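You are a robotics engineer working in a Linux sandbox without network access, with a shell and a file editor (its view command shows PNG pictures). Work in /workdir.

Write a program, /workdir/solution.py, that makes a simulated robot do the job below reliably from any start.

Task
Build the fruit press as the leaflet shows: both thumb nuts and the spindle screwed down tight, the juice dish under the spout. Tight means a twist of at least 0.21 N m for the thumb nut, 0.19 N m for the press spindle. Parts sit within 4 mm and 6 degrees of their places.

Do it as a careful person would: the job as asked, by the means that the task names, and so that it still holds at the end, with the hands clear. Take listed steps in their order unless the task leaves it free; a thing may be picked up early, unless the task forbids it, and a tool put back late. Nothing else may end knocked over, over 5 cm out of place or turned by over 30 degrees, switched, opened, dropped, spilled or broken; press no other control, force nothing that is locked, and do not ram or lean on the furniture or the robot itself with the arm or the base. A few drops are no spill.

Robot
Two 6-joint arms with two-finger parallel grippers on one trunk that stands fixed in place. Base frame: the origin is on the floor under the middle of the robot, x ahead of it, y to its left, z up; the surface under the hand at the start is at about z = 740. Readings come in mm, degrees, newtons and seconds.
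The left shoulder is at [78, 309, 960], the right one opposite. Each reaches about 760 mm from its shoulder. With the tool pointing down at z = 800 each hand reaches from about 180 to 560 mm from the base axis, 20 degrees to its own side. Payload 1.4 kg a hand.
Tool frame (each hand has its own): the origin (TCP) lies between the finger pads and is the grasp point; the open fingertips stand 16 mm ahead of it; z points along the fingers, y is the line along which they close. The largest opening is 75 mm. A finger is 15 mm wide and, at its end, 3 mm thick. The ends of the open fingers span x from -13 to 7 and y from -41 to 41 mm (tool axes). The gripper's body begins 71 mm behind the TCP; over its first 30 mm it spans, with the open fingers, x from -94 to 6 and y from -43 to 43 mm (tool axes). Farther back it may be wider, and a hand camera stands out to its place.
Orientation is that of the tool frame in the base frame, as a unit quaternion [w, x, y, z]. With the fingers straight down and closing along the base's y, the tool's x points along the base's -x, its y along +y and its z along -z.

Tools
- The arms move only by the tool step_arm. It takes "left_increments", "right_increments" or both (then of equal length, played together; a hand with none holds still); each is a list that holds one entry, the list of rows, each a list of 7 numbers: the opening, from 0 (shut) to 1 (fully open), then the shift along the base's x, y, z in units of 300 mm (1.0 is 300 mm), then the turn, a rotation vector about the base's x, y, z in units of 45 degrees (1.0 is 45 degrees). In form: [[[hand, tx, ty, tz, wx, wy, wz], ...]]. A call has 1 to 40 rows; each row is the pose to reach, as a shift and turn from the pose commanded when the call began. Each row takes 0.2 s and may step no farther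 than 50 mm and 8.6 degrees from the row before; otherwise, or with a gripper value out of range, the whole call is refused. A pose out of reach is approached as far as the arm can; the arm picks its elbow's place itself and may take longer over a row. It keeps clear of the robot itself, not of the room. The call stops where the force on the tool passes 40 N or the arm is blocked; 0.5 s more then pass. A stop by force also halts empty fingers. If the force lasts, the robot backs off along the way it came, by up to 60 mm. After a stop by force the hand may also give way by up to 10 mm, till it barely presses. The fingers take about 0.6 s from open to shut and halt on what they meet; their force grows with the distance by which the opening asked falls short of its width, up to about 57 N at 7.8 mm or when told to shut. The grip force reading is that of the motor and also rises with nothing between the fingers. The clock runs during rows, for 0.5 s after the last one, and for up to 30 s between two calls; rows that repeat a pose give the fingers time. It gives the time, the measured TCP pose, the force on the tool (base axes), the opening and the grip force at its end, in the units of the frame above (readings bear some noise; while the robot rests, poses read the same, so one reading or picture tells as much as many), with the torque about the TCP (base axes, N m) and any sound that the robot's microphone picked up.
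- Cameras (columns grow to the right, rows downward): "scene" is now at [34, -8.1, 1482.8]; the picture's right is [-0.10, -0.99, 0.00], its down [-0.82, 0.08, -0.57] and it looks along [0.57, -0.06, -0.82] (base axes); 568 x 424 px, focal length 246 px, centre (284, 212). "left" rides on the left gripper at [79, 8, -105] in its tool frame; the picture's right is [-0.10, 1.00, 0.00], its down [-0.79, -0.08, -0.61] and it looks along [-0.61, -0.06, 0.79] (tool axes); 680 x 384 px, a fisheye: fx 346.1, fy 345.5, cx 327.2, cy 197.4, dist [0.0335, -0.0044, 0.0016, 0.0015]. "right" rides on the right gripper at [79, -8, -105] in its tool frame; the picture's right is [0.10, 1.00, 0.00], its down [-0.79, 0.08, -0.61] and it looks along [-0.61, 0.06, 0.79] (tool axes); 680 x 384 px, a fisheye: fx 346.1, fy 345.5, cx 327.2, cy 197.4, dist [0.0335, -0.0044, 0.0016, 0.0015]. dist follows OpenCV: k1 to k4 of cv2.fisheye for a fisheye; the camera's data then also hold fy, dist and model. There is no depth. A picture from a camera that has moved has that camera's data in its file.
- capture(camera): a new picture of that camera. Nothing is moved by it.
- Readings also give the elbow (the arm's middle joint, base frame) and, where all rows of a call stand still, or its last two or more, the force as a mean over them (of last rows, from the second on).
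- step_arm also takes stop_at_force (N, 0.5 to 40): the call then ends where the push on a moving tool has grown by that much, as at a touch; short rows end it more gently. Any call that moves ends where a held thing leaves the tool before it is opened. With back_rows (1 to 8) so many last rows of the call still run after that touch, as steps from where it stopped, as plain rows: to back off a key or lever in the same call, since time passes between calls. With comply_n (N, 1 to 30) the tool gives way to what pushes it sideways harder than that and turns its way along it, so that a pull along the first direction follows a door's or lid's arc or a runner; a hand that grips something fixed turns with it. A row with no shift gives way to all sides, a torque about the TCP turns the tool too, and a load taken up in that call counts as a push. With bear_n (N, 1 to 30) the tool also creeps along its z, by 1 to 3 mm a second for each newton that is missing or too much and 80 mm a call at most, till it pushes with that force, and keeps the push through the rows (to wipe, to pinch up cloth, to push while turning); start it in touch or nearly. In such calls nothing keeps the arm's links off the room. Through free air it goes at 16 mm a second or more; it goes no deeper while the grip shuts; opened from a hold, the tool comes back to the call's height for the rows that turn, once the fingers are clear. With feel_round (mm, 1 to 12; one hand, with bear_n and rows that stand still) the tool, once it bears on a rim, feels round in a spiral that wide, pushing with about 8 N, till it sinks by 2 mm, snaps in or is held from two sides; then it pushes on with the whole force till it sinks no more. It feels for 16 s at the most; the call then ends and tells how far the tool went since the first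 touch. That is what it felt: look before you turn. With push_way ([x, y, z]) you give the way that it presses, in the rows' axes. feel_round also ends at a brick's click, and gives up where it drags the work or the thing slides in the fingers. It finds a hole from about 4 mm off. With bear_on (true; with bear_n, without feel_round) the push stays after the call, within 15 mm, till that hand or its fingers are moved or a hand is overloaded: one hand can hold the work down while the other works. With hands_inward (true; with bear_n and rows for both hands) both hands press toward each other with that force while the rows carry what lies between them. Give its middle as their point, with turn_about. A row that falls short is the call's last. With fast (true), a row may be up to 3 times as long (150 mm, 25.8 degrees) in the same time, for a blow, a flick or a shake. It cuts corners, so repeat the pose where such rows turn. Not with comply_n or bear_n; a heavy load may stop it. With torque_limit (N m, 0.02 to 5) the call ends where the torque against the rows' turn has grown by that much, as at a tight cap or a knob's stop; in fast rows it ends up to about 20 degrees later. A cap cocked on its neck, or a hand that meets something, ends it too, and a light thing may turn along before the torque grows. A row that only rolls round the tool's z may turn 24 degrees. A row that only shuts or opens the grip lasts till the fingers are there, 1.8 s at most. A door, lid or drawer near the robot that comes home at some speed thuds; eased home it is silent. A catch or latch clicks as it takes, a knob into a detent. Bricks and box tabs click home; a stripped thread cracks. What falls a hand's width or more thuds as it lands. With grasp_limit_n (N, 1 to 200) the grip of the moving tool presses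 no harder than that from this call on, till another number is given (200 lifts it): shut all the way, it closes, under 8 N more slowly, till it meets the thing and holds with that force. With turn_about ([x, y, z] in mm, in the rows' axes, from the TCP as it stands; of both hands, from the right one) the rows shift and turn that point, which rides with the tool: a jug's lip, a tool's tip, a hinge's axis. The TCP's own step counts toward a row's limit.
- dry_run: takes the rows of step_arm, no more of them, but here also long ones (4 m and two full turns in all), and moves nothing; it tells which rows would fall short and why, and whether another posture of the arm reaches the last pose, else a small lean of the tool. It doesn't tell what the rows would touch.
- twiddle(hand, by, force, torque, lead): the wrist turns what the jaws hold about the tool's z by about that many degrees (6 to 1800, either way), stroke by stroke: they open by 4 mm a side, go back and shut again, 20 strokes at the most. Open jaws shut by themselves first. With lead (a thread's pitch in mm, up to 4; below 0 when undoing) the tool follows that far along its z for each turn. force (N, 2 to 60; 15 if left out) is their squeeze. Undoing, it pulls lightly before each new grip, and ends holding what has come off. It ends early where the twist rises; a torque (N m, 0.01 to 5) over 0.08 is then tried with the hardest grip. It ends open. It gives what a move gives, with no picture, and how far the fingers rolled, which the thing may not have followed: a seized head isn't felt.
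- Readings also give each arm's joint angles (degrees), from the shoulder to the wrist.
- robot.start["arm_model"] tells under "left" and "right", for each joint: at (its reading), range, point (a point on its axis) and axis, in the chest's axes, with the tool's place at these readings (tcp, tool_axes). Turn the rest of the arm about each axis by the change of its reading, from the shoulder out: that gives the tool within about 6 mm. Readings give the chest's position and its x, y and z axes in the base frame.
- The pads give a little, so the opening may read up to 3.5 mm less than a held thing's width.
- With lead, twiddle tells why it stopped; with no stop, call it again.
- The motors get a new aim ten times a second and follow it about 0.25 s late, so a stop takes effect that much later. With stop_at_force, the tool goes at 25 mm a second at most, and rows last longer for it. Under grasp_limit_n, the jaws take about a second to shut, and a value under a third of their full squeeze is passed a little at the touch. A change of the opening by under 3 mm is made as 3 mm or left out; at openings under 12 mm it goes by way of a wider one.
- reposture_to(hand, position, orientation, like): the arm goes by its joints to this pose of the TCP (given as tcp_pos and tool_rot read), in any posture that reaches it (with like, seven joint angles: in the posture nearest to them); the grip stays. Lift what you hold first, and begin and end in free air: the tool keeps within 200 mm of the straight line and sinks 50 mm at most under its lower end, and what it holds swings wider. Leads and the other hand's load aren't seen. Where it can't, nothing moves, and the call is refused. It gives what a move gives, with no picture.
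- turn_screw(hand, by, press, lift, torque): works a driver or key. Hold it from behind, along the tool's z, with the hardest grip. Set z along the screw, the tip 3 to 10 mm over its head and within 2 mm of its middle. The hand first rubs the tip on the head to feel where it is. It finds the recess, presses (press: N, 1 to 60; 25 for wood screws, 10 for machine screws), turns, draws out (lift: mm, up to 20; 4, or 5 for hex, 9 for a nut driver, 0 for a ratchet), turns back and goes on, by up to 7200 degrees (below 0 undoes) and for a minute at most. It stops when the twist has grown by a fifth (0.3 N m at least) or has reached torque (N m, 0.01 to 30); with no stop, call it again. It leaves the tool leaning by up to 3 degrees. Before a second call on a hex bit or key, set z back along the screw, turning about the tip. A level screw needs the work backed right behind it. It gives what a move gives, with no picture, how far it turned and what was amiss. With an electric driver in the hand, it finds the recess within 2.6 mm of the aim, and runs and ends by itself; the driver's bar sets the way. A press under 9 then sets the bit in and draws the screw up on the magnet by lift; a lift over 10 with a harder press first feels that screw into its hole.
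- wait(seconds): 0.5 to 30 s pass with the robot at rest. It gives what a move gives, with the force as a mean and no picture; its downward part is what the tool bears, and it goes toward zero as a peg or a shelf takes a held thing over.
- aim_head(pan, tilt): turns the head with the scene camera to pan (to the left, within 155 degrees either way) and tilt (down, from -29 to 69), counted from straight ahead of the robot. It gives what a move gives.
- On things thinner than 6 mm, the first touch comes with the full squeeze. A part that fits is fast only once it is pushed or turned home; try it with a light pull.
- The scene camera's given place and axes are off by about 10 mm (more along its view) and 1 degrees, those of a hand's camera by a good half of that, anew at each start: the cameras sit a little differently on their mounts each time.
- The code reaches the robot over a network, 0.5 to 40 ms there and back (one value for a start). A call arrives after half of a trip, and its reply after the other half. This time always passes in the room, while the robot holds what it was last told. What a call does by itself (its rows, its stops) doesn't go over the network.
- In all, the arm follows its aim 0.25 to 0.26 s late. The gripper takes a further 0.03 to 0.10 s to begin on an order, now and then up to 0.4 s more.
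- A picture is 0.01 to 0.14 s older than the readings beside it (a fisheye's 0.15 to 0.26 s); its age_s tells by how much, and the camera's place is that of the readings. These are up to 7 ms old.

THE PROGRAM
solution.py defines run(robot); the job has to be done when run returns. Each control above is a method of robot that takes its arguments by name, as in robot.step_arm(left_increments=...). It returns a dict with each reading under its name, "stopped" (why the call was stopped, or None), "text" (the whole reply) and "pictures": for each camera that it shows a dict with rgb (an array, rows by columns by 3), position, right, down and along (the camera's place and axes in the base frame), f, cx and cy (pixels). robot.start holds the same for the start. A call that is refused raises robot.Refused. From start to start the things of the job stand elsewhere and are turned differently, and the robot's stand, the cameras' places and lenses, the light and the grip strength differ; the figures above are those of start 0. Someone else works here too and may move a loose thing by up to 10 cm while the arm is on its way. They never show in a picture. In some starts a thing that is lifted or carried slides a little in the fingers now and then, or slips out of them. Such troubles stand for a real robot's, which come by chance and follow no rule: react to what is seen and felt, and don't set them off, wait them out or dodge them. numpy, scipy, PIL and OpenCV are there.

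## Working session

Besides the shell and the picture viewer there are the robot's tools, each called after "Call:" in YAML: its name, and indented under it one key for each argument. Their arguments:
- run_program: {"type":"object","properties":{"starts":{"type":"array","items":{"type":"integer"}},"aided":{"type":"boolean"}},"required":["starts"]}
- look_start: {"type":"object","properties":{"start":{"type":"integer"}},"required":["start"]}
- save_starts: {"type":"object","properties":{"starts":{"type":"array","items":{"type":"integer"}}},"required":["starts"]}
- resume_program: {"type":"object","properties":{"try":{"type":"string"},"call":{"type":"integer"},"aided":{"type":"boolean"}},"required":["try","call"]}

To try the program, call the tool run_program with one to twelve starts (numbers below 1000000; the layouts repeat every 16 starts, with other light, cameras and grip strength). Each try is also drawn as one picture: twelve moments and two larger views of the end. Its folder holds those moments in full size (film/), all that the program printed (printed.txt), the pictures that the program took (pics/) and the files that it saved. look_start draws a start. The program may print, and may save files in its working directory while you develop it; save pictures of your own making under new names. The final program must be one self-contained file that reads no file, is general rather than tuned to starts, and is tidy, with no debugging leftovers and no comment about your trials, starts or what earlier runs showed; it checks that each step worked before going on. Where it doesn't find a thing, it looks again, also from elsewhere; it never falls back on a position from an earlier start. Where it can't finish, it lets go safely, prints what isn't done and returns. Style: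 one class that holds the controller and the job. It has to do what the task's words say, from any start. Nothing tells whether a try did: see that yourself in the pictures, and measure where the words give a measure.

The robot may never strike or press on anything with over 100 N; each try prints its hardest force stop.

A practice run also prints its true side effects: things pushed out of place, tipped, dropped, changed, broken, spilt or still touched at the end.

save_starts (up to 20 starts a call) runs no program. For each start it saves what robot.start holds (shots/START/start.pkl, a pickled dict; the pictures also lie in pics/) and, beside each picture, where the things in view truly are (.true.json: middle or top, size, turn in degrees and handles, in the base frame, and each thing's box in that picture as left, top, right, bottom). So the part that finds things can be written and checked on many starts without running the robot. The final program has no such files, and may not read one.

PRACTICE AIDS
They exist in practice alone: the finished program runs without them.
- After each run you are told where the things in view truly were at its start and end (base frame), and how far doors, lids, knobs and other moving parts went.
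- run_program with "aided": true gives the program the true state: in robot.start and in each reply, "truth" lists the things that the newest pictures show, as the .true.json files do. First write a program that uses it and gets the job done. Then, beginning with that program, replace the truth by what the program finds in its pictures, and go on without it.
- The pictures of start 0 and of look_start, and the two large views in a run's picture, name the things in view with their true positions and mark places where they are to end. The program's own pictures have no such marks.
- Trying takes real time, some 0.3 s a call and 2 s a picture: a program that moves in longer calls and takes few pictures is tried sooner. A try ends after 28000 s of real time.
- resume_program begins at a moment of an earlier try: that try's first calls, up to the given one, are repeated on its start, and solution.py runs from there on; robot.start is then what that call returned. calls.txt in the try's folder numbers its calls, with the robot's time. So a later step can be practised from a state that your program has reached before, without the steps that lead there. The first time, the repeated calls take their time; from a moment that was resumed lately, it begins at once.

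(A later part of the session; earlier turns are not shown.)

Call:
run_program:
  starts: [32,33,35,37,38,46]

```text
start 32: the program ran to its end; ended at 560 s after 302 calls; force stops 0; side effects: none; picture: runs/039_start32/film.png
truly, at the start (base frame, mm): press base middle [480.0, -47.0, 836.0], turned -89.0 degrees; beech stave middle [580.0, 358.0, 787.0], turned -87.0 degrees; beech stave middle [583.0, 308.0, 787.0], turned -87.0 degrees; beech stave middle [585.0, 258.0, 787.0], turned -87.0 degrees; beech stave middle [587.0, 208.0, 787.0], turned -87.0 degrees; beech stave middle [590.0, 158.0, 787.0], turned -87.0 degrees; beech stave middle [515.0, 355.0, 787.0], turned -87.0 degrees; beech stave middle [518.0, 305.0, 787.0], turned -87.0 degrees; beech stave middle [520.0, 255.0, 787.0], turned -87.0 degrees; beech stave middle [522.0, 205.0, 787.0], turned -87.0 degrees; beech stave middle [525.0, 155.0, 787.0], turned -87.0 degrees; steel hoop middle [403.0, 200.0, 752.0], turned -87.0 degrees; pressing plate middle [538.0, -270.0, 789.0], turned -90.0 degrees; cross beam middle [343.0, -340.0, 753.0], turned -90.0 degrees; juice dish middle [408.0, 438.0, 756.0], turned -65.0 degrees; thumb nut middle [300.0, -164.0, 749.0], turned 96.0 degrees
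truly, at the end (base frame, mm): press base middle [480.0, -47.0, 836.0], turned -89.0 degrees; beech stave middle [580.0, 358.0, 787.0], turned -87.0 degrees; beech stave middle [474.0, -18.0, 842.0], turned -125.0 degrees; beech stave middle [531.0, -94.0, 842.0], turned -160.0 degrees; beech stave middle [565.0, -46.0, 842.0], turned -89.0 degrees; beech stave middle [556.0, -75.0, 842.0], turned -125.0 degrees; beech stave middle [555.0, -16.0, 842.0], turned 127.0 degrees; beech stave middle [475.0, -77.0, 842.0], turned -53.0 degrees; beech stave middle [499.0, 0.0, 842.0], turned 19.0 degrees; beech stave middle [529.0, 1.0, 842.0], turned -17.0 degrees; beech stave middle [500.0, -94.0, 842.0], turned -17.0 degrees; steel hoop middle [403.0, 200.0, 752.0], turned -87.0 degrees; pressing plate middle [538.0, -270.0, 789.0], turned -90.0 degrees; cross beam middle [343.0, -340.0, 753.0], turned -90.0 degrees; juice dish middle [408.0, 438.0, 756.0], turned -65.0 degrees; thumb nut middle [300.0, -164.0, 749.0], turned 96.0 degrees
Trying again: the stave is not where it was.
Trying again: no grip suits the stave.
Trying again: no grip suits the stave.
Trying again: no grip suits the stave.
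Trying again: no grip suits the stave.
Trying again: no grip suits the stave.
The press is not finished: no grip suits the stave.

start 33: the program ran to its end; ended at 411 s after 182 calls; force stops 0; side effects: none; picture: runs/039_start33/film.png
truly, at the start (base frame, mm): press base middle [487.0, -35.0, 836.0], turned -94.0 degrees; beech stave middle [573.0, 357.0, 787.0], turned -89.0 degrees; beech stave middle [573.0, 307.0, 787.0], turned -89.0 degrees; beech stave middle [574.0, 257.0, 787.0], turned -89.0 degrees; beech stave middle [575.0, 207.0, 787.0], turned -89.0 degrees; beech stave middle [575.0, 157.0, 787.0], turned -89.0 degrees; beech stave middle [508.0, 357.0, 787.0], turned -89.0 degrees; beech stave middle [508.0, 307.0, 787.0], turned -89.0 degrees; beech stave middle [509.0, 257.0, 787.0], turned -89.0 degrees; beech stave middle [510.0, 207.0, 787.0], turned -89.0 degrees; beech stave middle [510.0, 157.0, 787.0], turned -89.0 degrees; steel hoop middle [390.0, 206.0, 752.0], turned -89.0 degrees; pressing plate middle [538.0, -270.0, 789.0], turned -90.0 degrees; cross beam middle [343.0, -340.0, 753.0], turned -90.0 degrees; juice dish middle [409.0, 362.0, 761.0], turned 60.0 degrees; thumb nut middle [442.0, -240.0, 754.0], turned -23.0 degrees
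truly, at the end (base frame, mm): press base middle [487.0, -35.0, 836.0], turned -94.0 degrees; beech stave middle [534.0, -86.0, 843.0], turned -166.0 degrees; beech stave middle [572.0, 307.0, 787.0], turned -89.0 degrees; beech stave middle [573.0, 257.0, 787.0], turned -89.0 degrees; beech stave middle [574.0, 207.0, 787.0], turned -89.0 degrees; beech stave middle [574.0, 157.0, 787.0], turned -89.0 degrees; beech stave middle [507.0, 356.0, 787.0], turned -89.0 degrees; beech stave middle [507.0, 306.0, 787.0], turned -89.0 degrees; beech stave middle [508.0, 256.0, 787.0], turned -89.0 degrees; beech stave middle [513.0, 206.0, 788.0], turned -89.0 degrees; beech stave middle [509.0, 157.0, 787.0], turned -84.0 degrees; steel hoop middle [389.0, 205.0, 752.0], turned -89.0 degrees; pressing plate middle [538.0, -270.0, 789.0], turned -90.0 degrees; cross beam middle [343.0, -340.0, 753.0], turned -90.0 degrees; juice dish middle [407.0, 361.0, 761.0], turned 60.0 degrees; thumb nut middle [442.0, -240.0, 754.0], turned -23.0 degrees
Trying again: no free way for the right arm.
Trying again: no free way for the right arm.
Trying again: the fingers missed the stave.
Trying again: no free way for the right arm.
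Trying again: the fingers missed the stave.
The press is not finished: the fingers missed the stave.

start 35: the program ran to its end; ended at 1425 s after 631 calls; force stops 0; side effects: none; picture: runs/039_start35/film.png
truly, at the start (base frame, mm): press base middle [420.0, -39.0, 836.0], turned -97.0 degrees; beech stave middle [518.0, 360.0, 787.0], turned -90.0 degrees; beech stave middle [518.0, 310.0, 787.0], turned -90.0 degrees; beech stave middle [518.0, 260.0, 787.0], turned -90.0 degrees; beech stave middle [518.0, 210.0, 787.0], turned -90.0 degrees; beech stave middle [518.0, 160.0, 787.0], turned -90.0 degrees; beech stave middle [453.0, 360.0, 787.0], turned -90.0 degrees; beech stave middle [453.0, 310.0, 787.0], turned -90.0 degrees; beech stave middle [453.0, 260.0, 787.0], turned -90.0 degrees; beech stave middle [453.0, 210.0, 787.0], turned -90.0 degrees; beech stave middle [453.0, 160.0, 787.0], turned -90.0 degrees; steel hoop middle [350.0, 202.0, 752.0], turned -157.0 degrees; pressing plate middle [507.0, -274.0, 789.0], turned -90.0 degrees; cross beam middle [312.0, -346.0, 753.0], turned -90.0 degrees; juice dish middle [287.0, 345.0, 761.0], turned -169.0 degrees; thumb nut middle [406.0, -234.0, 754.0], turned 23.0 degrees
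truly, at the end (base frame, mm): press base middle [419.0, -39.0, 836.0], turned -97.0 degrees; beech stave middle [491.0, -77.0, 842.0], turned -133.0 degrees; beech stave middle [464.0, -92.0, 842.0], turned -168.0 degrees; beech stave middle [417.0, -9.0, 842.0], turned -133.0 degrees; beech stave middle [405.0, -38.0, 842.0], turned -96.0 degrees; beech stave middle [504.0, -49.0, 842.0], turned -96.0 degrees; beech stave middle [411.0, -68.0, 842.0], turned 119.0 degrees; beech stave middle [497.0, -19.0, 842.0], turned 119.0 degrees; beech stave middle [433.0, -89.0, 842.0], turned -25.0 degrees; beech stave middle [444.0, 6.0, 842.0], turned 11.0 degrees; beech stave middle [475.0, 2.0, 842.0], turned -24.0 degrees; steel hoop middle [454.0, -43.0, 880.0], turned -89.0 degrees; pressing plate middle [453.0, -42.0, 858.0], turned -97.0 degrees; cross beam middle [455.0, -43.0, 913.0], turned -97.0 degrees; juice dish middle [287.0, 345.0, 761.0], turned -169.0 degrees; thumb nut middle [466.0, 61.0, 930.0], turned -51.0 degrees
Trying again: the spindle is not where it was.
Trying again: the spindle is not where it was.
Trying again: the spindle is not where it was.
Trying again: the spindle is not where it was.
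Trying again: the spindle is not where it was.
The press is not finished: the spindle is not where it was.

start 37: the program ran to its end; ended at 751 s after 380 calls; force stops 0; side effects: none; picture: runs/039_start37/film.png
truly, at the start (base frame, mm): press base middle [439.0, -93.0, 836.0], turned 179.0 degrees; beech stave middle [516.0, 310.0, 787.0], turned -89.0 degrees; beech stave middle [517.0, 260.0, 787.0], turned -89.0 degrees; beech stave middle [518.0, 210.0, 787.0], turned -89.0 degrees; beech stave middle [519.0, 160.0, 787.0], turned -89.0 degrees; beech stave middle [520.0, 110.0, 787.0], turned -89.0 degrees; beech stave middle [451.0, 309.0, 787.0], turned -89.0 degrees; beech stave middle [452.0, 259.0, 787.0], turned -89.0 degrees; beech stave middle [453.0, 209.0, 787.0], turned -89.0 degrees; beech stave middle [454.0, 159.0, 787.0], turned -89.0 degrees; beech stave middle [455.0, 109.0, 787.0], turned -89.0 degrees; steel hoop middle [334.0, 157.0, 752.0], turned -89.0 degrees; pressing plate middle [488.0, -320.0, 789.0], turned -90.0 degrees; cross beam middle [293.0, -390.0, 753.0], turned -90.0 degrees; juice dish middle [309.0, 274.0, 761.0], turned -161.0 degrees; thumb nut middle [229.0, -444.0, 749.0], turned -55.0 degrees
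truly, at the end (base frame, mm): press base middle [439.0, -93.0, 836.0], turned 179.0 degrees; beech stave middle [391.0, -112.0, 842.0], turned -109.0 degrees; beech stave middle [571.0, 118.0, 744.0], turned 175.0 degrees; beech stave middle [438.0, -178.0, 842.0], turned -1.0 degrees; beech stave middle [410.0, -87.0, 843.0], turned -145.0 degrees; beech stave middle [486.0, -144.0, 842.0], turned -109.0 degrees; beech stave middle [439.0, -78.0, 842.0], turned 179.0 degrees; beech stave middle [469.0, -88.0, 842.0], turned -36.0 degrees; beech stave middle [486.0, -114.0, 842.0], turned -73.0 degrees; beech stave middle [390.0, -143.0, 842.0], turned -73.0 degrees; beech stave middle [467.0, -169.0, 842.0], turned -145.0 degrees; steel hoop middle [320.0, 132.0, 752.0], turned -97.0 degrees; pressing plate middle [488.0, -320.0, 789.0], turned -90.0 degrees; cross beam middle [293.0, -390.0, 753.0], turned -90.0 degrees; juice dish middle [312.0, 252.0, 761.0], turned -169.0 degrees; thumb nut middle [229.0, -444.0, 749.0], turned -55.0 degrees
Trying again: the stave is not where it was.
Trying again: the fingers missed the stave.
Trying again: the fingers missed the stave.
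Trying again: the fingers missed the stave.
Trying again: the fingers missed the stave.
Trying again: the left arm was stopped on its way.
Trying again: no grip suits the stave.
Trying again: no grip suits the stave.
Trying again: no grip suits the stave.
Trying again: no grip suits the stave.
Trying again: no grip suits the stave.
The press is not finished: no grip suits the stave.

start 38: the program ran to its end; ended at 860 s after 416 calls; force stops 0; side effects: none; picture: runs/039_start38/film.png
truly, at the start (base frame, mm): press base middle [499.0, -8.0, 836.0], turned -6.0 degrees; beech stave middle [576.0, 420.0, 787.0], turned -89.0 degrees; beech stave middle [577.0, 370.0, 787.0], turned -89.0 degrees; beech stave middle [578.0, 320.0, 787.0], turned -89.0 degrees; beech stave middle [579.0, 270.0, 787.0], turned -89.0 degrees; beech stave middle [581.0, 220.0, 787.0], turned -89.0 degrees; beech stave middle [511.0, 419.0, 787.0], turned -89.0 degrees; beech stave middle [512.0, 369.0, 787.0], turned -89.0 degrees; beech stave middle [513.0, 319.0, 787.0], turned -89.0 degrees; beech stave middle [514.0, 269.0, 787.0], turned -89.0 degrees; beech stave middle [516.0, 219.0, 787.0], turned -89.0 degrees; steel hoop middle [384.0, 250.0, 752.0], turned -34.0 degrees; pressing plate middle [533.0, -231.0, 789.0], turned 42.0 degrees; cross beam middle [343.0, -290.0, 753.0], turned -90.0 degrees; juice dish middle [347.0, 426.0, 761.0], turned 78.0 degrees; thumb nut middle [282.0, -307.0, 749.0], turned 111.0 degrees
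truly, at the end (base frame, mm): press base middle [499.0, -8.0, 836.0], turned -6.0 degrees; beech stave middle [576.0, 419.0, 787.0], turned -89.0 degrees; beech stave middle [508.0, 77.0, 842.0], turned 175.0 degrees; beech stave middle [528.0, -16.0, 842.0], turned -149.0 degrees; beech stave middle [457.0, 48.0, 842.0], turned -113.0 degrees; beech stave middle [549.0, 7.0, 842.0], turned -114.0 degrees; beech stave middle [498.0, -23.0, 843.0], turned 175.0 degrees; beech stave middle [608.0, 143.0, 744.0], turned 116.0 degrees; beech stave middle [536.0, 65.0, 842.0], turned 138.0 degrees; beech stave middle [454.0, 16.0, 842.0], turned -78.0 degrees; beech stave middle [552.0, 38.0, 842.0], turned -77.0 degrees; steel hoop middle [384.0, 250.0, 752.0], turned -34.0 degrees; pressing plate middle [533.0, -231.0, 789.0], turned 42.0 degrees; cross beam middle [343.0, -290.0, 753.0], turned -90.0 degrees; juice dish middle [347.0, 426.0, 761.0], turned 78.0 degrees; thumb nut middle [282.0, -307.0, 749.0], turned 111.0 degrees
Trying again: the stave does not go in.
Trying again: the stave does not go in.
Trying again: the fingers missed the stave.
Trying again: a pose is out of reach.
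Trying again: no grip suits the stave.
Trying again: no grip suits the stave.
Trying again: no grip suits the stave.
Trying again: no grip suits the stave.
Trying again: no grip suits the stave.
The press is not finished: no grip suits the stave.

start 46: the program ran to its end; ended at 1167 s after 610 calls; force stops 0; side effects: none; picture: runs/039_start46/film.png
truly, at the start (base frame, mm): press base middle [486.0, 11.0, 836.0], turned -85.0 degrees; beech stave middle [568.0, 410.0, 787.0], turned -90.0 degrees; beech stave middle [568.0, 360.0, 787.0], turned -90.0 degrees; beech stave middle [568.0, 310.0, 787.0], turned -90.0 degrees; beech stave middle [568.0, 260.0, 787.0], turned -90.0 degrees; beech stave middle [568.0, 210.0, 787.0], turned -90.0 degrees; beech stave middle [503.0, 410.0, 787.0], turned -90.0 degrees; beech stave middle [503.0, 360.0, 787.0], turned -90.0 degrees; beech stave middle [503.0, 310.0, 787.0], turned -90.0 degrees; beech stave middle [503.0, 260.0, 787.0], turned -90.0 degrees; beech stave middle [503.0, 210.0, 787.0], turned -90.0 degrees; steel hoop middle [383.0, 260.0, 752.0], turned -90.0 degrees; pressing plate middle [538.0, -238.0, 789.0], turned -91.0 degrees; cross beam middle [342.0, -303.0, 753.0], turned -91.0 degrees; juice dish middle [445.0, 487.0, 756.0], turned -118.0 degrees; thumb nut middle [282.0, -222.0, 749.0], turned -171.0 degrees
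truly, at the end (base frame, mm): press base middle [486.0, 11.0, 836.0], turned -85.0 degrees; beech stave middle [471.0, 10.0, 842.0], turned -84.0 degrees; beech stave middle [478.0, 40.0, 842.0], turned -120.0 degrees; beech stave middle [540.0, -30.0, 843.0], turned -157.0 degrees; beech stave middle [570.0, 19.0, 842.0], turned -85.0 degrees; beech stave middle [563.0, -11.0, 843.0], turned -121.0 degrees; beech stave middle [510.0, -33.0, 843.0], turned 167.0 degrees; beech stave middle [531.0, 62.0, 843.0], turned 167.0 degrees; beech stave middle [558.0, 47.0, 842.0], turned 132.0 degrees; beech stave middle [484.0, -19.0, 843.0], turned -47.0 degrees; beech stave middle [501.0, 60.0, 842.0], turned 23.0 degrees; steel hoop middle [521.0, 17.0, 881.0], turned -160.0 degrees; pressing plate middle [519.0, 14.0, 858.0], turned -75.0 degrees; cross beam middle [520.0, 14.0, 913.0], turned -85.0 degrees; juice dish middle [445.0, 487.0, 756.0], turned -118.0 degrees; thumb nut middle [282.0, -222.0, 749.0], turned -171.0 degrees
Trying again: the cross beam does not go in.
Trying again: no grip suits the thumb nut.
Trying again: no grip suits the thumb nut.
Trying again: no grip suits the thumb nut.
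Trying again: no grip suits the thumb nut.
Trying again: no grip suits the thumb nut.
The press is not finished: no grip suits the thumb nut.
```

```bash
cd /workdir; for s in 32 33 35 37 38 46; do tail -1 runs/039_start$s/out.txt; done; cut -c1-200 runs/039_start33/out.txt | head -120
```

```text
real 712
real 532
real 1822
real 878
real 998
real 1573
spot 0.78 383 [526.29 -44.34 817.75] -4.06
halves [(np.float64(0.9011764705882352), 383), (np.float64(0.8466819221967964), 370)]
cal right 0.90 384
cal right 0.89 388
cal right 0.85 356
cal right 0.82 324
cal right 0.91 399
cal left 0.89 408
cal left 0.89 386
cal left 0.84 356
cal left 0.81 314
cal left 0.88 380
state [524.04 -45.39 813.98  -5.11   0.04  -0.99] [[ 1.18  0.98 -0.39 -1.99 -0.21 -3.31]
 [ 4.59  7.48 -2.14 -0.16 -0.06 -0.81]
 [ 0.    0.02 -0.    0.   -0.    0.  ]
 [-0.01  0.89  0.08  0.17  2.7   1.91]
 [ 4.94  2.12  2.54  0.04  0.61  0.1 ]
 [-0.   -0.06 -0.01 -0.01 -0.   -0.01]] #0 #1 #2 #3 #4 #5 #6 #7
leaflet 0.81 [-12.65  -2.39  -1.07   0.04   0.25  -1.  ]
hunt tray 0.67/187
   at [ 452.53 -345.96  740.98] lean 0.13
hunt tray 0.46/133 0.10/20
   at [465.03 251.03 740.98] lean 0.22
pockets 0.74 0.79 0.78 0.74 0.73 0.67 0.72 0.79 0.74 0.75 0.04 0.13 0.01 0.29 0.17 0.01 0.03 0.04 0.12 0.16
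hunt juice dish 0.68/115 0.25/34
   at [417.49 356.69 745.98] lean 0.29
hunt spindle 0.67/247 0.63/190 0.61/190 0.53/178
   at [ 525.35 -496.74  767.48] lean 86.90
hunt pressing plate 0.78/229
   at [ 538.58 -277.35  745.98] lean 0.37
hunt hoop 0.97/245
   at [395.45 201.33 745.98] lean 0.42
hunt thumb nut 0.80/87
   at [ 440.58 -246.71  745.98] lean 0.79
hunt thumb nut 0.94/118
   at [ 537.19 -399.52  745.98] lean 1.48
hunt cross beam 0.79/285
   at [ 340.06 -344.9   745.98] lean 0.46
CHECK stock call 47 t 69.20
== stave left w 23 tilt 50.00 merits 7 3.07 at [ 15.45 -47.55] t 69.20
sight stave 0.82 28 [ 0.03 -1.7   0.13  0.04  0.   -0.03] #8
grasp at [ 1.4  -0.1   1.85] shut [ 1.61 -0.13  2.03] w 22.00
 see l True 0.95 38 True 0.95 62 grip [ 3.3  1.1 -1.3  0.1  1.8  0.6] sd [0.5 1.7 0.6] #9
 see r True 0.86 351 True 0.75 46 grip [ 0.9  0.7  2.  -0.1 -0.5  0.2] sd [0.5 0.5 0.6] #10
 see r True 0.77 258 True 0.84 32 grip [ 0.7  0.8  1.9  0.  -0.5  0.2] sd [0.3 0.4 0.4] #11
 see l True 0.87 33 True 0.91 60 grip [ 1.   0.8  1.6  0.  -0.5  0.2] sd [0.3 0.4 0.4] #12
lined up [ 1.7 -3.8 19.1 -1.9 -0.3  0.3]
settled False [ 0.7  0.7  6.1 -0.1  0.1  0.3] F [2.1, -0.4, 0.8]
 see l True 0.74 72 True 0.93 56 grip [ 2.7  0.7 -0.4 -0.   1.1  0.1] sd [0.5 1.6 0.5] #13
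entered [-0.3  4.1  5.3  1.5  0.7  0.4] rim 13.50
inspect stave 0.84 70 [ 0.  -0.   0.2  0.1  0.3  0.5] #14 #15
CHECK s1 call 68 t 136.20
== stave left w 9 tilt 40.00 merits 7 7 at [15.45 47.55] t 136.20
sight stave 0.85 39 [ 2.58 -0.   -0.02 -0.    0.07  0.36] #16
grasp at [1.4  0.39 1.82] shut [0.99 0.22 0.4 ] w 8.20
 see l True 0.80 176 True 0.73 52 grip [-0.9  0.8  0.8  0.1 -0.6 -0.1] sd [1.  0.5 0.9] #17
 see r True 0.79 241 True 0.71 49 grip [-0.5  0.8  0.4  0.2 -0.   0. ] sd [0.4 0.3 0.5] #18
TROUBLE no free way for the right arm t 165.50
 see l True 0.74 175 True 0.93 52 grip [ 0.4  1.2  0.1 -0.4  0.7 -0.4] sd [0.5 1.7 1.3] #19 #20 #21 #22
hunt stave 0.62/122
   at [516.03 148.88 745.64] lean 0.59
== stave left w 9 tilt 40.00 merits 7 7 at [15.45 47.55] t 200.00
sight stave 0.78 36 [ 2.54  0.98 -0.26 -0.05  0.07  0.03] #23
grasp at [1.67 1.38 3.42] shut [0.38 1.32 0.52] w 8.20
 see l True 0.79 169 True 0.81 54 grip [ 0.1  0.3 -0.6 -0.1  0.3 -0.3] sd [1.8 0.8 1.5] #24
 see r True 0.79 241 True 0.72 50 grip [ 0.1  0.3 -0.5 -0.1  0.3 -0.3] sd [0.5 0.4 0.5] #25
TROUBLE no free way for the right arm t 229.10
 see l True 0.63 134 True 0.88 57 grip [-0.2  0.4 -0.3 -0.5  0.2 -0.7] sd [0.6 1.7 1.3] #26 #27 #28 #29
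hunt stave 0.42/68 0.41/79 0.40/75 0.35/48
   at [391.53  95.75 751.79] lean 89.28
== stave left w 9 tilt 40.00 merits 7 7 at [15.45 47.55] t 263.90
sight stave 0.59 36 [-0.18 -0.18 -0.   -0.01  0.05 -0.02] #30
grasp at [ 0.44 -0.54  2.6 ] shut [ 2.24 -1.32  2.39] w 14.50
TROUBLE the fingers missed the stave t 279.10 #31 #32 #33
hunt stave 0.89/132
   at [517.67 199.64 745.59] lean 6.62
== stave left w 9 tilt 40.00 merits 7 7 at [15.45 47.55] t 293.90
sight stave 0.82 28 [-0.16  0.28 -0.11 -0.02 -0.06 -0.01] #34
grasp at [1.71 0.73 1.44] shut [1.42 0.73 0.53] w 8.20
 see l True 0.77 159 True 0.80 52 grip [-0.1  0.6 -0.2  0.2  0.3 -0.5] sd [1.  0.5 0.9] #35
 see r True 0.80 242 True 0.69 46 grip [ 0.3  0.7 -1.6  0.3  0.5 -0.3] sd [0.4 0.4 0.5] #36
TROUBLE no free way for the right arm t 323.20
 see l True 0.66 139 True 0.83 35 grip [-0.5  0.6 -1.   0.2  0.2 -0.5] sd [0.6 3.1 1.5] #37 #38 #39 #40
hunt stave 0.47/89 0.45/91 0.34/66 0.33/44
   at [512.27 197.53 745.42] lean 2.07
== stave left w 9 tilt 40.00 merits 7 7 at [15.45 47.55] t 357.90
sight stave 0.40 23 [ 0.74  0.38 -0.03 -0.01  0.02 -0.07] #41
grasp at [ 1.39 -0.11  3.27] shut [5.26 0.55 3.6 ] w 11.50
TROUBLE the fingers missed the stave t 372.70 #42 #43 #44
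hunt stave 0.57/105 0.54/107 0.35/77 0.34/73
   at [519.81 200.49 745.42] lean 0.79
== stave left w 9 tilt 40.00 merits 7 7 at [15.45 47.55] t 388.60
sight stave 0.65 39 [ 0.75  0.31  0.03 -0.05  0.08 -0.11] #45
grasp at [1.93 0.01 2.9 ] shut [ 1.54 -0.07  2.9 ] w 20.00
TROUBLE the fingers missed the stave t 403.50
END 410.80
real 532
```

```bash
cd /workdir && f(){ grep -n -A${3:-12} -B${2:-8} -m${4:-1} TROUBLE runs/039_start$1/out.txt | cut -c1-170; }; echo 32; f 32 5 22; echo; echo 37;  grep -n -v "^ see\|^cal\|^lined\|^settled" runs/039_start37/out.txt | cut -c1-150 | sed -n '/CHECK stock/,$p' | grep -v "^[0-9]*:entered\|grasp at.*w \(8.2\|22.0\|21.\)" | head -120
```

```text
32
102-entered [-3.2 -0.7  7.7 -0.   1.4 -0.3] rim 13.50
103-inspect stave 0.73 75 [-0.1 -0.   1.1  0.1 -1.5  0.1] #46 #47
104-CHECK s5 call 186 t 337.60
105-== stave left w 23 tilt 70.00 merits 7 1.59 at [ 40.45 -29.39] t 337.60
106-sight stave 0.00 0 [0. 0. 0. 0. 0. 0.] #48
107:TROUBLE the stave is not where it was t 346.80 #49 #50 #51
108-hunt stave 0.71/47
109-   at [369.36 100.69 750.98] lean 90.91
110-== stave left w 23 tilt 70.00 merits 7 1.84 at [ 40.45 -29.39] t 359.60
111-sight stave 0.50 14 [ 0.8   0.84  0.   -0.01  0.04  0.01] #52
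112-grasp at [-0.46 -0.62  1.18] shut [ 0.07 -0.69  1.44] w 21.80
113- see l True 0.94 29 True 1.00 39 grip [ 2.8  1.3  4.6 -0.4 -0.9  1. ] sd [1.2 1.2 0.5] #53
114- see r True 0.86 218 True 0.83 43 grip [ 2.1  1.2  5.9 -0.1 -1.2  1.1] sd [0.4 0.5 0.5] #54
115- see r True 0.77 218 True 1.00 39 grip [ 1.9  1.1  6.   0.1 -1.2  1.2] sd [0.4 0.4 0.4] #55
116- see l True 0.86 25 True 0.97 38 grip [ 2.1  1.2  5.9  0.1 -1.2  1.2] sd [0.4 0.3 0.3] #56
117-lined up [ 1.  -2.1 20.9 -0.  -0.5 -0.7]
118-settled False [ 1.1 -1.  10.5 -0.2 -0.4 -0.1] F [0.1, 0.1, 1.5]
119- see l True 0.85 23 True 1.00 39 grip [ 3.2  1.1  3.9  0.1 -0.1  1.1] sd [1.2 1.  0.5] #57
120-entered [-0.9  0.2 10.9  0.2  0.5 -0.1] rim 13.50
121-inspect stave 0.87 47 [-0.  -0.1 -0.1  0.1 -0.4 -0.2] #58 #59
122-CHECK s6 call 221 t 407.10
123-== stave left w 23 tilt 40.00 merits 7 2.35 at [-40.45  29.39] t 407.10
124-sight stave 0.95 38 [-0.35  1.09 -0.36 -0.06 -0.04  0.02] #60
125-grasp at [ 0.34 -0.32  2.65] shut [ 0.41 -0.23  0.96] w 21.80
126- see l True 0.83 137 True 0.89 55 grip [-3.7 -0.3  4.7  0.3 -3.8 -0. ] sd [0.5 0.4 0.6] #61
127- see r True 0.82 219 True 0.94 59 grip [-3.6 -0.3  5.3  0.2 -1.9  0. ] sd [0.4 0.4 0.5] #62
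128- see r True 0.81 284 True 0.91 64 grip [-3.5 -0.2  5.2  0.2 -1.9  0.1] sd [0.4 0.3 0.4] #63
129- see l True 0.84 178 True 0.93 54 grip [-3.6 -0.3  5.2  0.2 -1.9  0.2] sd [0.3 0.2 0.3] #64

37
39:CHECK stock call 51 t 74.60
40:== stave left w 9 tilt 50.00 merits 7 7 at [-15.45  47.55] t 74.60
41:sight stave 0.43 9 [ 0.22 -0.13 -0.08  0.01  0.03 -0.  ] #8
42:grasp at [0.88 1.89 1.09] shut [0.88 1.31 0.08] w 8.10
51:inspect stave 0.83 78 [ 0.   0.  -6.   0.1  0.5 -0.6] #14 #15
52:inspect stave 0.84 117 [ 0.1 -0.2 -0.4  0.2  0.5  0.5] #16 #17
53:CHECK s1 call 82 t 154.30
54:== stave right w 9 tilt 70.00 merits 7 6.60 at [15.45 47.55] t 154.30
55:sight stave 0.94 16 [ 2.24 -0.16  0.02 -0.03  0.11  0.05] #18
56:grasp at [0.26 0.51 2.26] shut [0.58 0.83 1.97] w 8.10
65:inspect stave 0.92 57 [-0.1  0.  -0.5  0.1 -0.8 -0.2] #24 #25
66:CHECK s2 call 108 t 203.80
67:== stave left w 23 tilt 30.00 merits 7 7 at [-15.45 -47.55] t 203.80
68:sight stave 0.69 34 [-1.13  2.83 -0.17 -0.19 -0.05 -0.01] #26
78:inspect stave 0.95 93 [-0.1 -0.2  0.   0.2  0.2  0. ] #32 #33
79:CHECK s3 call 131 t 253.40
80:== stave left w 9 tilt 30.00 merits 7 6.65 at [ 15.45 -47.55] t 253.40
81:sight stave 0.82 45 [ 1.43 -0.34  0.03  0.01 -0.11 -0.07] #34
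82:grasp at [ 0.88 -0.6   1.12] shut [ 0.51  0.04 -0.99] w 8.10
91:inspect stave 0.83 77 [ 0.   0.1 -4.8  0.2  0.6 -0.1] #40 #41
92:CHECK s4 call 158 t 304.00
93:== stave left w 9 tilt 30.00 merits 7 6.08 at [-40.45  29.39] t 304.00
94:sight stave 0.70 19 [ 0.8   0.77 -0.08 -0.04  0.01 -0.02] #42
95:grasp at [0.57 0.03 3.18] shut [0.36 0.03 1.58] w 7.80
104:inspect stave 0.94 123 [-0.1  0.1 -1.2  0.1  0.1  1.5] #48 #49
105:CHECK s5 call 182 t 352.40
106:== stave right w 9 tilt 40.00 merits 7 6.11 at [40.45 29.39] t 352.40
107:sight stave 0.86 32 [ 3.36 -0.52 -0.05  0.02  0.    0.2 ] #50
108:grasp at [1.02 0.07 2.85] shut [ 0.85 -0.11  0.9 ] w 8.10
117:inspect stave 0.80 90 [-0.1 -0.1 -1.1 -0.   0.1 -0.3] #56 #57
118:CHECK s6 call 205 t 399.50
119:== stave left w 9 tilt 30.00 merits 7 6.14 at [-50.   0.] t 399.50
120:sight stave 0.95 52 [-1.06 -0.26  0.04  0.01  0.15 -0.08] #58
121:grasp at [ 1.1  -0.52  0.98] shut [0.63 0.48 0.32] w 8.10
130:inspect stave 0.87 110 [-0.2 -0.  -1.   0.1 -0.1 -1. ] #64 #65
131:CHECK s7 call 229 t 447.90
132:== stave left w 9 tilt 60.00 merits 7 5.95 at [50.  0.] t 447.90
133:sight stave 0.20 1 [ 0.73 -0.02 -0.    0.    0.04 -0.02] #66
134:TROUBLE the stave is not where it was t 457.50 #67 #68 #69
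135:hunt stave 0.55/109 0.49/73 0.45/70 0.41/63
136:   at [514.45 156.01 745.28] lean 0.45
137:== stave left w 9 tilt 60.00 merits 6.74 6.00 at [50.  0.] t 470.40
138:sight stave 0.55 16 [-1.51 -0.7  -0.23  0.01 -0.04  0.04] #70
139:   [245 step_arm stopped=stopped in row 1 (left hand): the held thing left the tool; the commanded pose is now the measured one] stopped in row 1 
140:grasp at [0.24 0.19 3.32] shut [ 3.02 -2.79  9.63] w 0.00
141:TROUBLE the fingers missed the stave t 483.70 #71 #72 #73
142:hunt stave 0.54/108 0.47/71 0.46/67 0.43/62
143:   at [514.14 156.71 745.28] lean 0.50
144:== stave left w 9 tilt 60.00 merits 6.91 6.00 at [50.  0.] t 499.60
145:sight stave 0.48 11 [ 0.69  0.77 -0.14 -0.04  0.04 -0.02] #74
146:grasp at [ 2.43 -1.51  9.87] shut [ 2.31 -2.13 10.53] w 0.00
147:TROUBLE the fingers missed the stave t 513.70 #75 #76 #77
148:hunt stave 0.57/100 0.47/68 0.45/68 0.45/64
149:   at [512.21 157.09 745.28] lean 0.38
150:== stave left w 9 tilt 60.00 merits 6.47 6.00 at [50.  0.] t 528.70
151:sight stave 0.96 24 [ 1.02  0.07 -0.05  0.02  0.03 -0.02] #78
152:grasp at [ 1.71 -1.22  6.6 ] shut [ 5.02 -2.13 10.2 ] w 0.00
153:TROUBLE the fingers missed the stave t 542.00 #79 #80 #81
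154:hunt stave 0.56/100 0.47/69 0.46/69 0.44/64
155:   at [511.78 157.26 745.28] lean 0.22
156:== stave left w 9 tilt 60.00 merits 6.56 6.00 at [50.  0.] t 557.20
157:sight stave 0.84 21 [ 0.72  0.66 -0.06 -0.01  0.02 -0.02] #82
158:grasp at [ 1.89 -0.59  5.75] shut [ 2.16 -0.86  5.9 ] w 0.00
159:TROUBLE the fingers missed the stave t 570.70 #83 #84 #85
160:hunt stave 0.47/73 0.42/65 0.41/61 0.36/25
161:   at [353.59  28.56 751.48] lean 90.03
162:== stave left w 9 tilt 60.00 merits 4.18 6.00 at [50.  0.] t 585.90
163:sight stave 0.40 2 [-0.19  0.1  -0.   -0.01 -0.01  0.  ] #86
164:grasp at [0.82 1.13 4.03] shut [0.79 0.7  1.63] w 8.10
180:inspect stave 0.75 66 [ 0.   0.2 -2.1 -2.3 -0.9 -0.5] #96 #97
181:CHECK s8 call 333 t 655.20
182:== stave left w 23 tilt 40.00 merits 7 2.75 at [-40.45 -29.39] t 655.20
183:sight stave 0.79 38 [-0.88  2.02 -0.26  0.02 -0.05 -0.01] #98
185:   [341 step_arm stopped=stopped in row 12 (left hand): the held thing left the tool; the commanded pose is now the measured one] stopped in row 1
186:TROUBLE the left arm was stopped on its way t 678.40 #99 #100 #101
187:hunt stave 0.62/126 0.38/25 0.35/27 0.03/2
188:   at [501.34 107.3  745.39] lean 6.10
189:== stave right w 9 tilt 40.00 merits 7 6.24 at [-40.45 -29.39] t 693.10
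190:sight stave 0.81 39 [ 0.8   0.76  0.19 -0.04 -0.17  0.12] #102
191:grasp at [ 0.84 -0.35  1.86] shut [ 1.63 -0.98 -0.39] w 8.40
200:inspect stave 0.88 75 [ 0.1  0.1 -1.  -0.2  0.5  0.3] #108 #109
201:CHECK s9 call 378 t 741.20
202:TROUBLE no grip suits the stave t 741.20
203:TROUBLE no grip suits the stave t 741.20
204:TROUBLE no grip suits the stave t 741.20
205:TROUBLE no grip suits the stave t 741.20
206:TROUBLE no grip suits the stave t 741.20
207:TROUBLE no grip suits the stave t 741.20
208:END 751.10
209:real 878
```

```bash
cd /workdir && F='^ see\|^cal\|^lined\|^settled False\|^CHECK\|^inspect stave 0.[789]'; echo 38; sed -n '/CHECK stock/,$p' runs/039_start38/out.txt | grep -v "$F" | cut -c1-150 | awk '/TROUBLE/{t=1} {a[NR]=$0; if(t&&!f)f=NR} END{for(i=(f>14?f-14:1);i<=NR&&i<f+62;i++)print a[i]}'; echo; echo 35;  sed -n '/CHECK s10/,$p' runs/039_start35/out.txt | grep -v '^ see\|^ w ' | cut -c1-150 | head -70
```

```text
38
sight stave 0.73 32 [ 1.66  0.5  -0.1  -0.03 -0.02  0.25] #16
grasp at [1.16 1.21 3.41] shut [0.55 0.99 2.33] w 8.30
entered [ 0.1  0.   2.3 -0.3  0.1  0.3] rim 13.50
== stave left w 23 tilt 20.00 merits 7 7 at [15.45 47.55] t 183.10
sight stave 0.93 53 [-1.95 -0.08 -0.22 -0.08 -0.07  0.  ] #24
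grasp at [ 0.6  -0.45  4.17] shut [ 0.88 -0.27  1.56] w 22.10
entered [ 0.3  0.8  4.6  1.1 -0.4 -0. ] rim 13.50
== stave left w 9 tilt 20.00 merits 7 7 at [-15.45  47.55] t 227.30
sight stave 0.88 52 [-0.15 -0.35  0.01  0.02  0.15  0.33] #32
grasp at [ 1.43 -0.76  2.73] shut [ 0.1  -0.62  0.77] w 7.80
entered [-0.7  0.5 12.  -0.5  0.5 -0.4] rim 13.50
entered [ 0.9  0.9 11.5 -0.  -0.4 -0.3] rim 13.50
entered [ 2.8  0.9 11.1  0.2 -1.3 -0.2] rim 13.50
entered [ 2.2 -1.8 13.1 -0.  -1.1  0. ] rim 13.50
TROUBLE the stave does not go in t 348.60
hunt stave 0.59/45 0.52/42 0.49/46 0.41/57
   at [499.53 109.61 757.82] lean 89.56
== stave left w 9 tilt 20.00 merits 7 7 at [-15.45  47.55] t 385.20
sight stave 0.62 42 [ 0.49 -0.3  -0.05  0.02  0.05  0.07] #54
grasp at [ 0.12 -0.57  2.21] shut [ 0.02 -0.52  1.11] w 7.80
entered [ 0.7  0.8 13.1 -0.3 -0.2 -0.4] rim 13.50
entered [ 1.2  0.4 12.1 -0.1  0.1  0.3] rim 13.50
entered [ 2.3  0.8 11.4  0.1 -0.8 -0.2] rim 13.50
entered [ 2.4  0.8 11.1  0.3 -1.  -0.4] rim 13.50
TROUBLE the stave does not go in t 502.50
hunt stave 0.52/100 0.48/58 0.37/55 0.32/41
   at [510.21 428.87 743.33] lean 0.49
== stave left w 9 tilt 20.00 merits 7 7 at [-15.45  47.55] t 539.50
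sight stave 0.41 28 [-0.61 -1.17 -0.04 -0.09 -0.01  0.03] #76
grasp at [6.58 2.43 9.97] shut [0.98 2.94 3.62] w 0.00
TROUBLE the fingers missed the stave t 553.60 #77 #78 #79
hunt stave 0.48/62 0.37/74 0.29/38 0.29/24
   at [504.58 395.53 754.53] lean 89.79
== stave left w 9 tilt 20.00 merits 6.92 6.65 at [-15.45  47.55] t 567.70
sight stave 0.72 42 [ 1.52  0.07 -0.01 -0.01  0.11  0.01] #80
grasp at [1.02 0.84 2.82] shut [0.62 0.77 2.26] w 7.80
entered [ 0.3  0.5 10.9 -0.5 -0.2 -0.4] rim 13.50
== stave left w 23 tilt 30.00 merits 7 1.58 at [-40.45 -29.39] t 614.90
sight stave 0.89 51 [-3.15  1.08 -0.36  0.09 -0.09 -0.01] #88
grasp at [ 0.69 -0.26  2.92] shut [ 0.18 -0.27  1.04] w 21.90
entered [ 2.1  1.1 -0.3  0.4 -0.7  0.1] rim 13.50
== stave left w 9 tilt 30.00 merits 4.83 5.56 at [ 40.45 -29.39] t 667.30
sight stave 0.82 56 [ 0.66  0.2   0.01 -0.    0.12 -0.45] #96
grasp at [ 0.39 -0.68  2.04] shut [ 0.46 -0.68  1.64] w 8.30
entered [ 2.   1.8  6.8  0.5 -0.6  0.5] rim 13.50
inspect stave 0.68 65 [ 0.1 -0.1  2.5 -0.1  1.2  0.8] #102 #103
== stave left w 23 tilt 40.00 merits 7 2.41 at [50.  0.] t 714.70
sight stave 0.81 39 [-1.22  1.02 -0.24  0.19 -0.08 -0.01] #104
grasp at [0.95 0.59 2.6 ] shut [1.1  0.5  2.38] w 21.90
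entered [ 2.  -0.3  4.7 -0.2 -1.1 -0.1] rim 13.50
== stave left w 23 tilt 30.00 merits 7 0.92 at [-50.   0.] t 759.90
sight stave 0.81 46 [-3.05  1.38 -0.39 -0.12 -0.05  0.01] #112
grasp at [ 0.59 -0.12  3.47] shut [ 0.   -0.04  1.57] w 21.90
TROUBLE a pose is out of reach t 778.10
hunt stave 0.75/132
   at [503.2  433.68 743.86] lean 6.32
== stave left w 9 tilt 30.00 merits 7 6.43 at [-50.   0.] t 802.10
sight stave 0.78 49 [ 0.4  -0.97 -0.08  0.05 -0.14  0.02] #117
grasp at [ 0.81 -0.37  3.74] shut [ 0.44 -0.17  2.22] w 8.10
entered [ 0.4  3.   6.5  1.8  0.1 -0. ] rim 13.50
TROUBLE no grip suits the stave t 850.30
TROUBLE no grip suits the stave t 850.30
TROUBLE no grip suits the stave t 850.30
TROUBLE no grip suits the stave t 850.30
TROUBLE no grip suits the stave t 850.30
TROUBLE no grip suits the stave t 850.30
END 859.90
real 998

35
CHECK s10 call 293 t 609.10
== hoop left w 13.50 tilt 0.00 merits 7 2.64 at [0. 0.] t 609.10
sight hoop 0.99 87 [-1.75 -0.25 -0.26 -0.17  0.01 -0.01] #92
grasp at [ 0.89 -0.86  0.77] shut [-0.41 -0.31  0.1 ] w 11.30
lined up [ 0.6  0.2 19.2 -0.5 -0.7  0.1]
settled False [ 1.1 -0.3  9.7 -0.5 -0.5  0.1] F [2.0, -1.6, 1.6]
entered [ 1.9  0.1  9.8 -0.5 -0.8  0.1] rim 12
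lined up [ 3.5 -1.1 23.8 -1.1 -1.1  0.1]
settled False [-0.3 -1.2  8.6 -0.5 -0.1 -0.1] F [-6.3, 6.4, -2.2]
entered [ 0.6 -0.7  9.   0.1 -0.4 -0.1] rim 12
inspect hoop 0.76 113 [-0.8 -0.1 -0.2  0.   0.5 -0. ] #102 #103
CHECK s11 call 325 t 680.10
== pressing plate right w 29 tilt 30.00 merits 7 7 at [0. 0.] t 680.10
sight pressing plate 0.76 57 [ 0.77 -1.58 -0.95  0.01 -0.12  0.12] #104
grasp at [1.06 0.66 2.63] shut [-0.03  0.91  0.52] w 27.30
lined up [ 0.6 -0.4 79.7 -0.1 -0.2 -0. ]
settled False [ 1.7  1.2 66.3  0.2 -0.3 -0. ] F [1.2, 1.1, 1.4]
entered [ 2.2  0.9 66.   0.  -0.3 -0.1] rim 74
down False [ 2.3  0.9  2.   0.4 -0.5 -0.3]
inspect pressing plate 0.82 83 [ 0.3  1.  -0.  -0.1 -0.6 -0. ] #110 #111
CHECK s12 call 351 t 731.80
== cross beam right w 36 tilt 20.00 merits 3.99 7 at [0. 0.] t 731.80
sight cross beam 0.86 82 [ 0.68 -2.76  0.41  0.42 -0.03 -0.06] #112
grasp at [ 0.68 -1.04  0.41] shut [-0.24 -0.37  0.01] w 35.10
lined up [ 0.7  1.  29.5  0.2  0.1 -0. ]
settled False [ 0.4 -0.2 20.   0.1 -0.1 -0.1] F [1.0, 1.1, -4.8]
entered [-0.1 -1.2 21.   0.2 -0.  -0.2] rim 28
down False [ 0.7 -1.1  1.7  0.1 -0.1 -0. ]
inspect cross beam 0.74 156 [-0.1  0.4 -0.4  0.3  1.9 -0. ] #118 #119
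CHECK s13 call 377 t 780.30
== thumb nut right w 30 tilt 10.00 merits 6.35 6.85 at [   0. -105.] t 780.30
sight thumb nut 0.90 38 [-1.51 -0.72 -1.2  -0.03 -0.01 -0.12] #120
grasp at [ 1.11 -0.13  0.95] shut [0.4  0.01 0.06] w 28.90
lined up [-0.  -0.5 17.6 -0.  -0.  -0.2]
settled False [ 1.   0.   6.3  0.1 -0.2 -0.1] F [3.5, 0.4, 1.7]
entered [ 0.4 -0.   6.1 -0.   0.4 -0.1] rim 11.90
inspect thumb nut 0.95 61 [-0.2 -0.1 -0.8  0.2 -0.8 -0. ] #126 #127
sweep right 10 132.12 -87.88 t 828.30
   [456 step_arm stopped=stopped in row 6 (right hand): the torque grew by the amount asked; the commanded pose is now the measured one] stopped in ro
inspect thumb nut 0.93 39 [ 0.6  0.4 -2.5 -0.2 -0.4  0. ] #128 #129
CHECK s14 call 472 t 1034.50
== thumb nut right w 30 tilt 30.00 merits 4.04 6.22 at [  0. 105.] t 1034.50
sight thumb nut 0.93 39 [-0.79 -2.09 -1.27 -0.15 -0.1   0.06] #130
grasp at [ 1.27 -1.03  1.52] shut [ 1.06 -0.84  0.28] w 28.50
lined up [-0.5 -1.3 12.5 -0.5  0.6  0.2]
settled False [ 0.9 -0.3  7.4 -0.   0.   0.4] F [1.6, 0.1, 1.3]
entered [ 0.4 -0.4  7.2 -0.5  0.6  0.3] rim 11.90
inspect thumb nut 0.89 58 [-0.6  0.2 -0.1  0.1  0.4 -0. ] #136 #137
sweep left 20 39.39 -100.61 t 1080.40
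   [562 step_arm stopped=stopped in row 14 (left hand): the torque grew by the amount asked; the commanded pose is now the measured one] stopped in ro
inspect thumb nut 0.83 70 [-0.2  0.2 -0.6  1.2  0.9  0.1] #138 #139
CHECK s15 call 578 t 1298.00
== spindle right w 24 tilt 90.00 merits 7 7 at [0. 0.] t 1298.00
sight spindle 0.61 54 [-2.03  1.41  0.17 -0.22  5.61  8.19] #140
== spindle right w 24 tilt 90.00 merits 7 7 at [0. 0.] t 1305.10
sight spindle 0.39 38 [ -2.23   1.62  -0.59   1.79 -11.28  -8.46] #141
TROUBLE the spindle is not where it was t 1308.90 #142 #143 #144
hunt spindle 0.53/41 0.52/42 0.51/41 0.49/167
   at [ 368.82 -189.27  767.8 ] lean 88.04
== spindle right w 24 tilt 90.00 merits 7 7 at [0. 0.] t 1320.60
sight spindle 0.36 30 [ 2.56  4.37  0.37 -4.21  0.79  0.  ] #145
TROUBLE the spindle is not where it was t 1334.10 #146 #147 #148
hunt spindle 0.44/54 0.43/70 0.42/84 0.40/63
   at [ 473.37 -474.4   767.8 ] lean 88.77
== spindle right w 24 tilt 90.00 merits 7 7 at [0. 0.] t 1345.70
sight spindle 0.30 26 [-0.16 -8.15  0.28  1.37  2.02 -1.1 ] #149
TROUBLE the spindle is not where it was t 1355.10 #150 #151 #152
hunt spindle 0.57/46 0.55/184 0.48/38 0.46/151
   at [ 365.94 -184.96  767.8 ] lean 92.40
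== spindle right w 24 tilt 90.00 merits 7 7 at [0. 0.] t 1365.70
```

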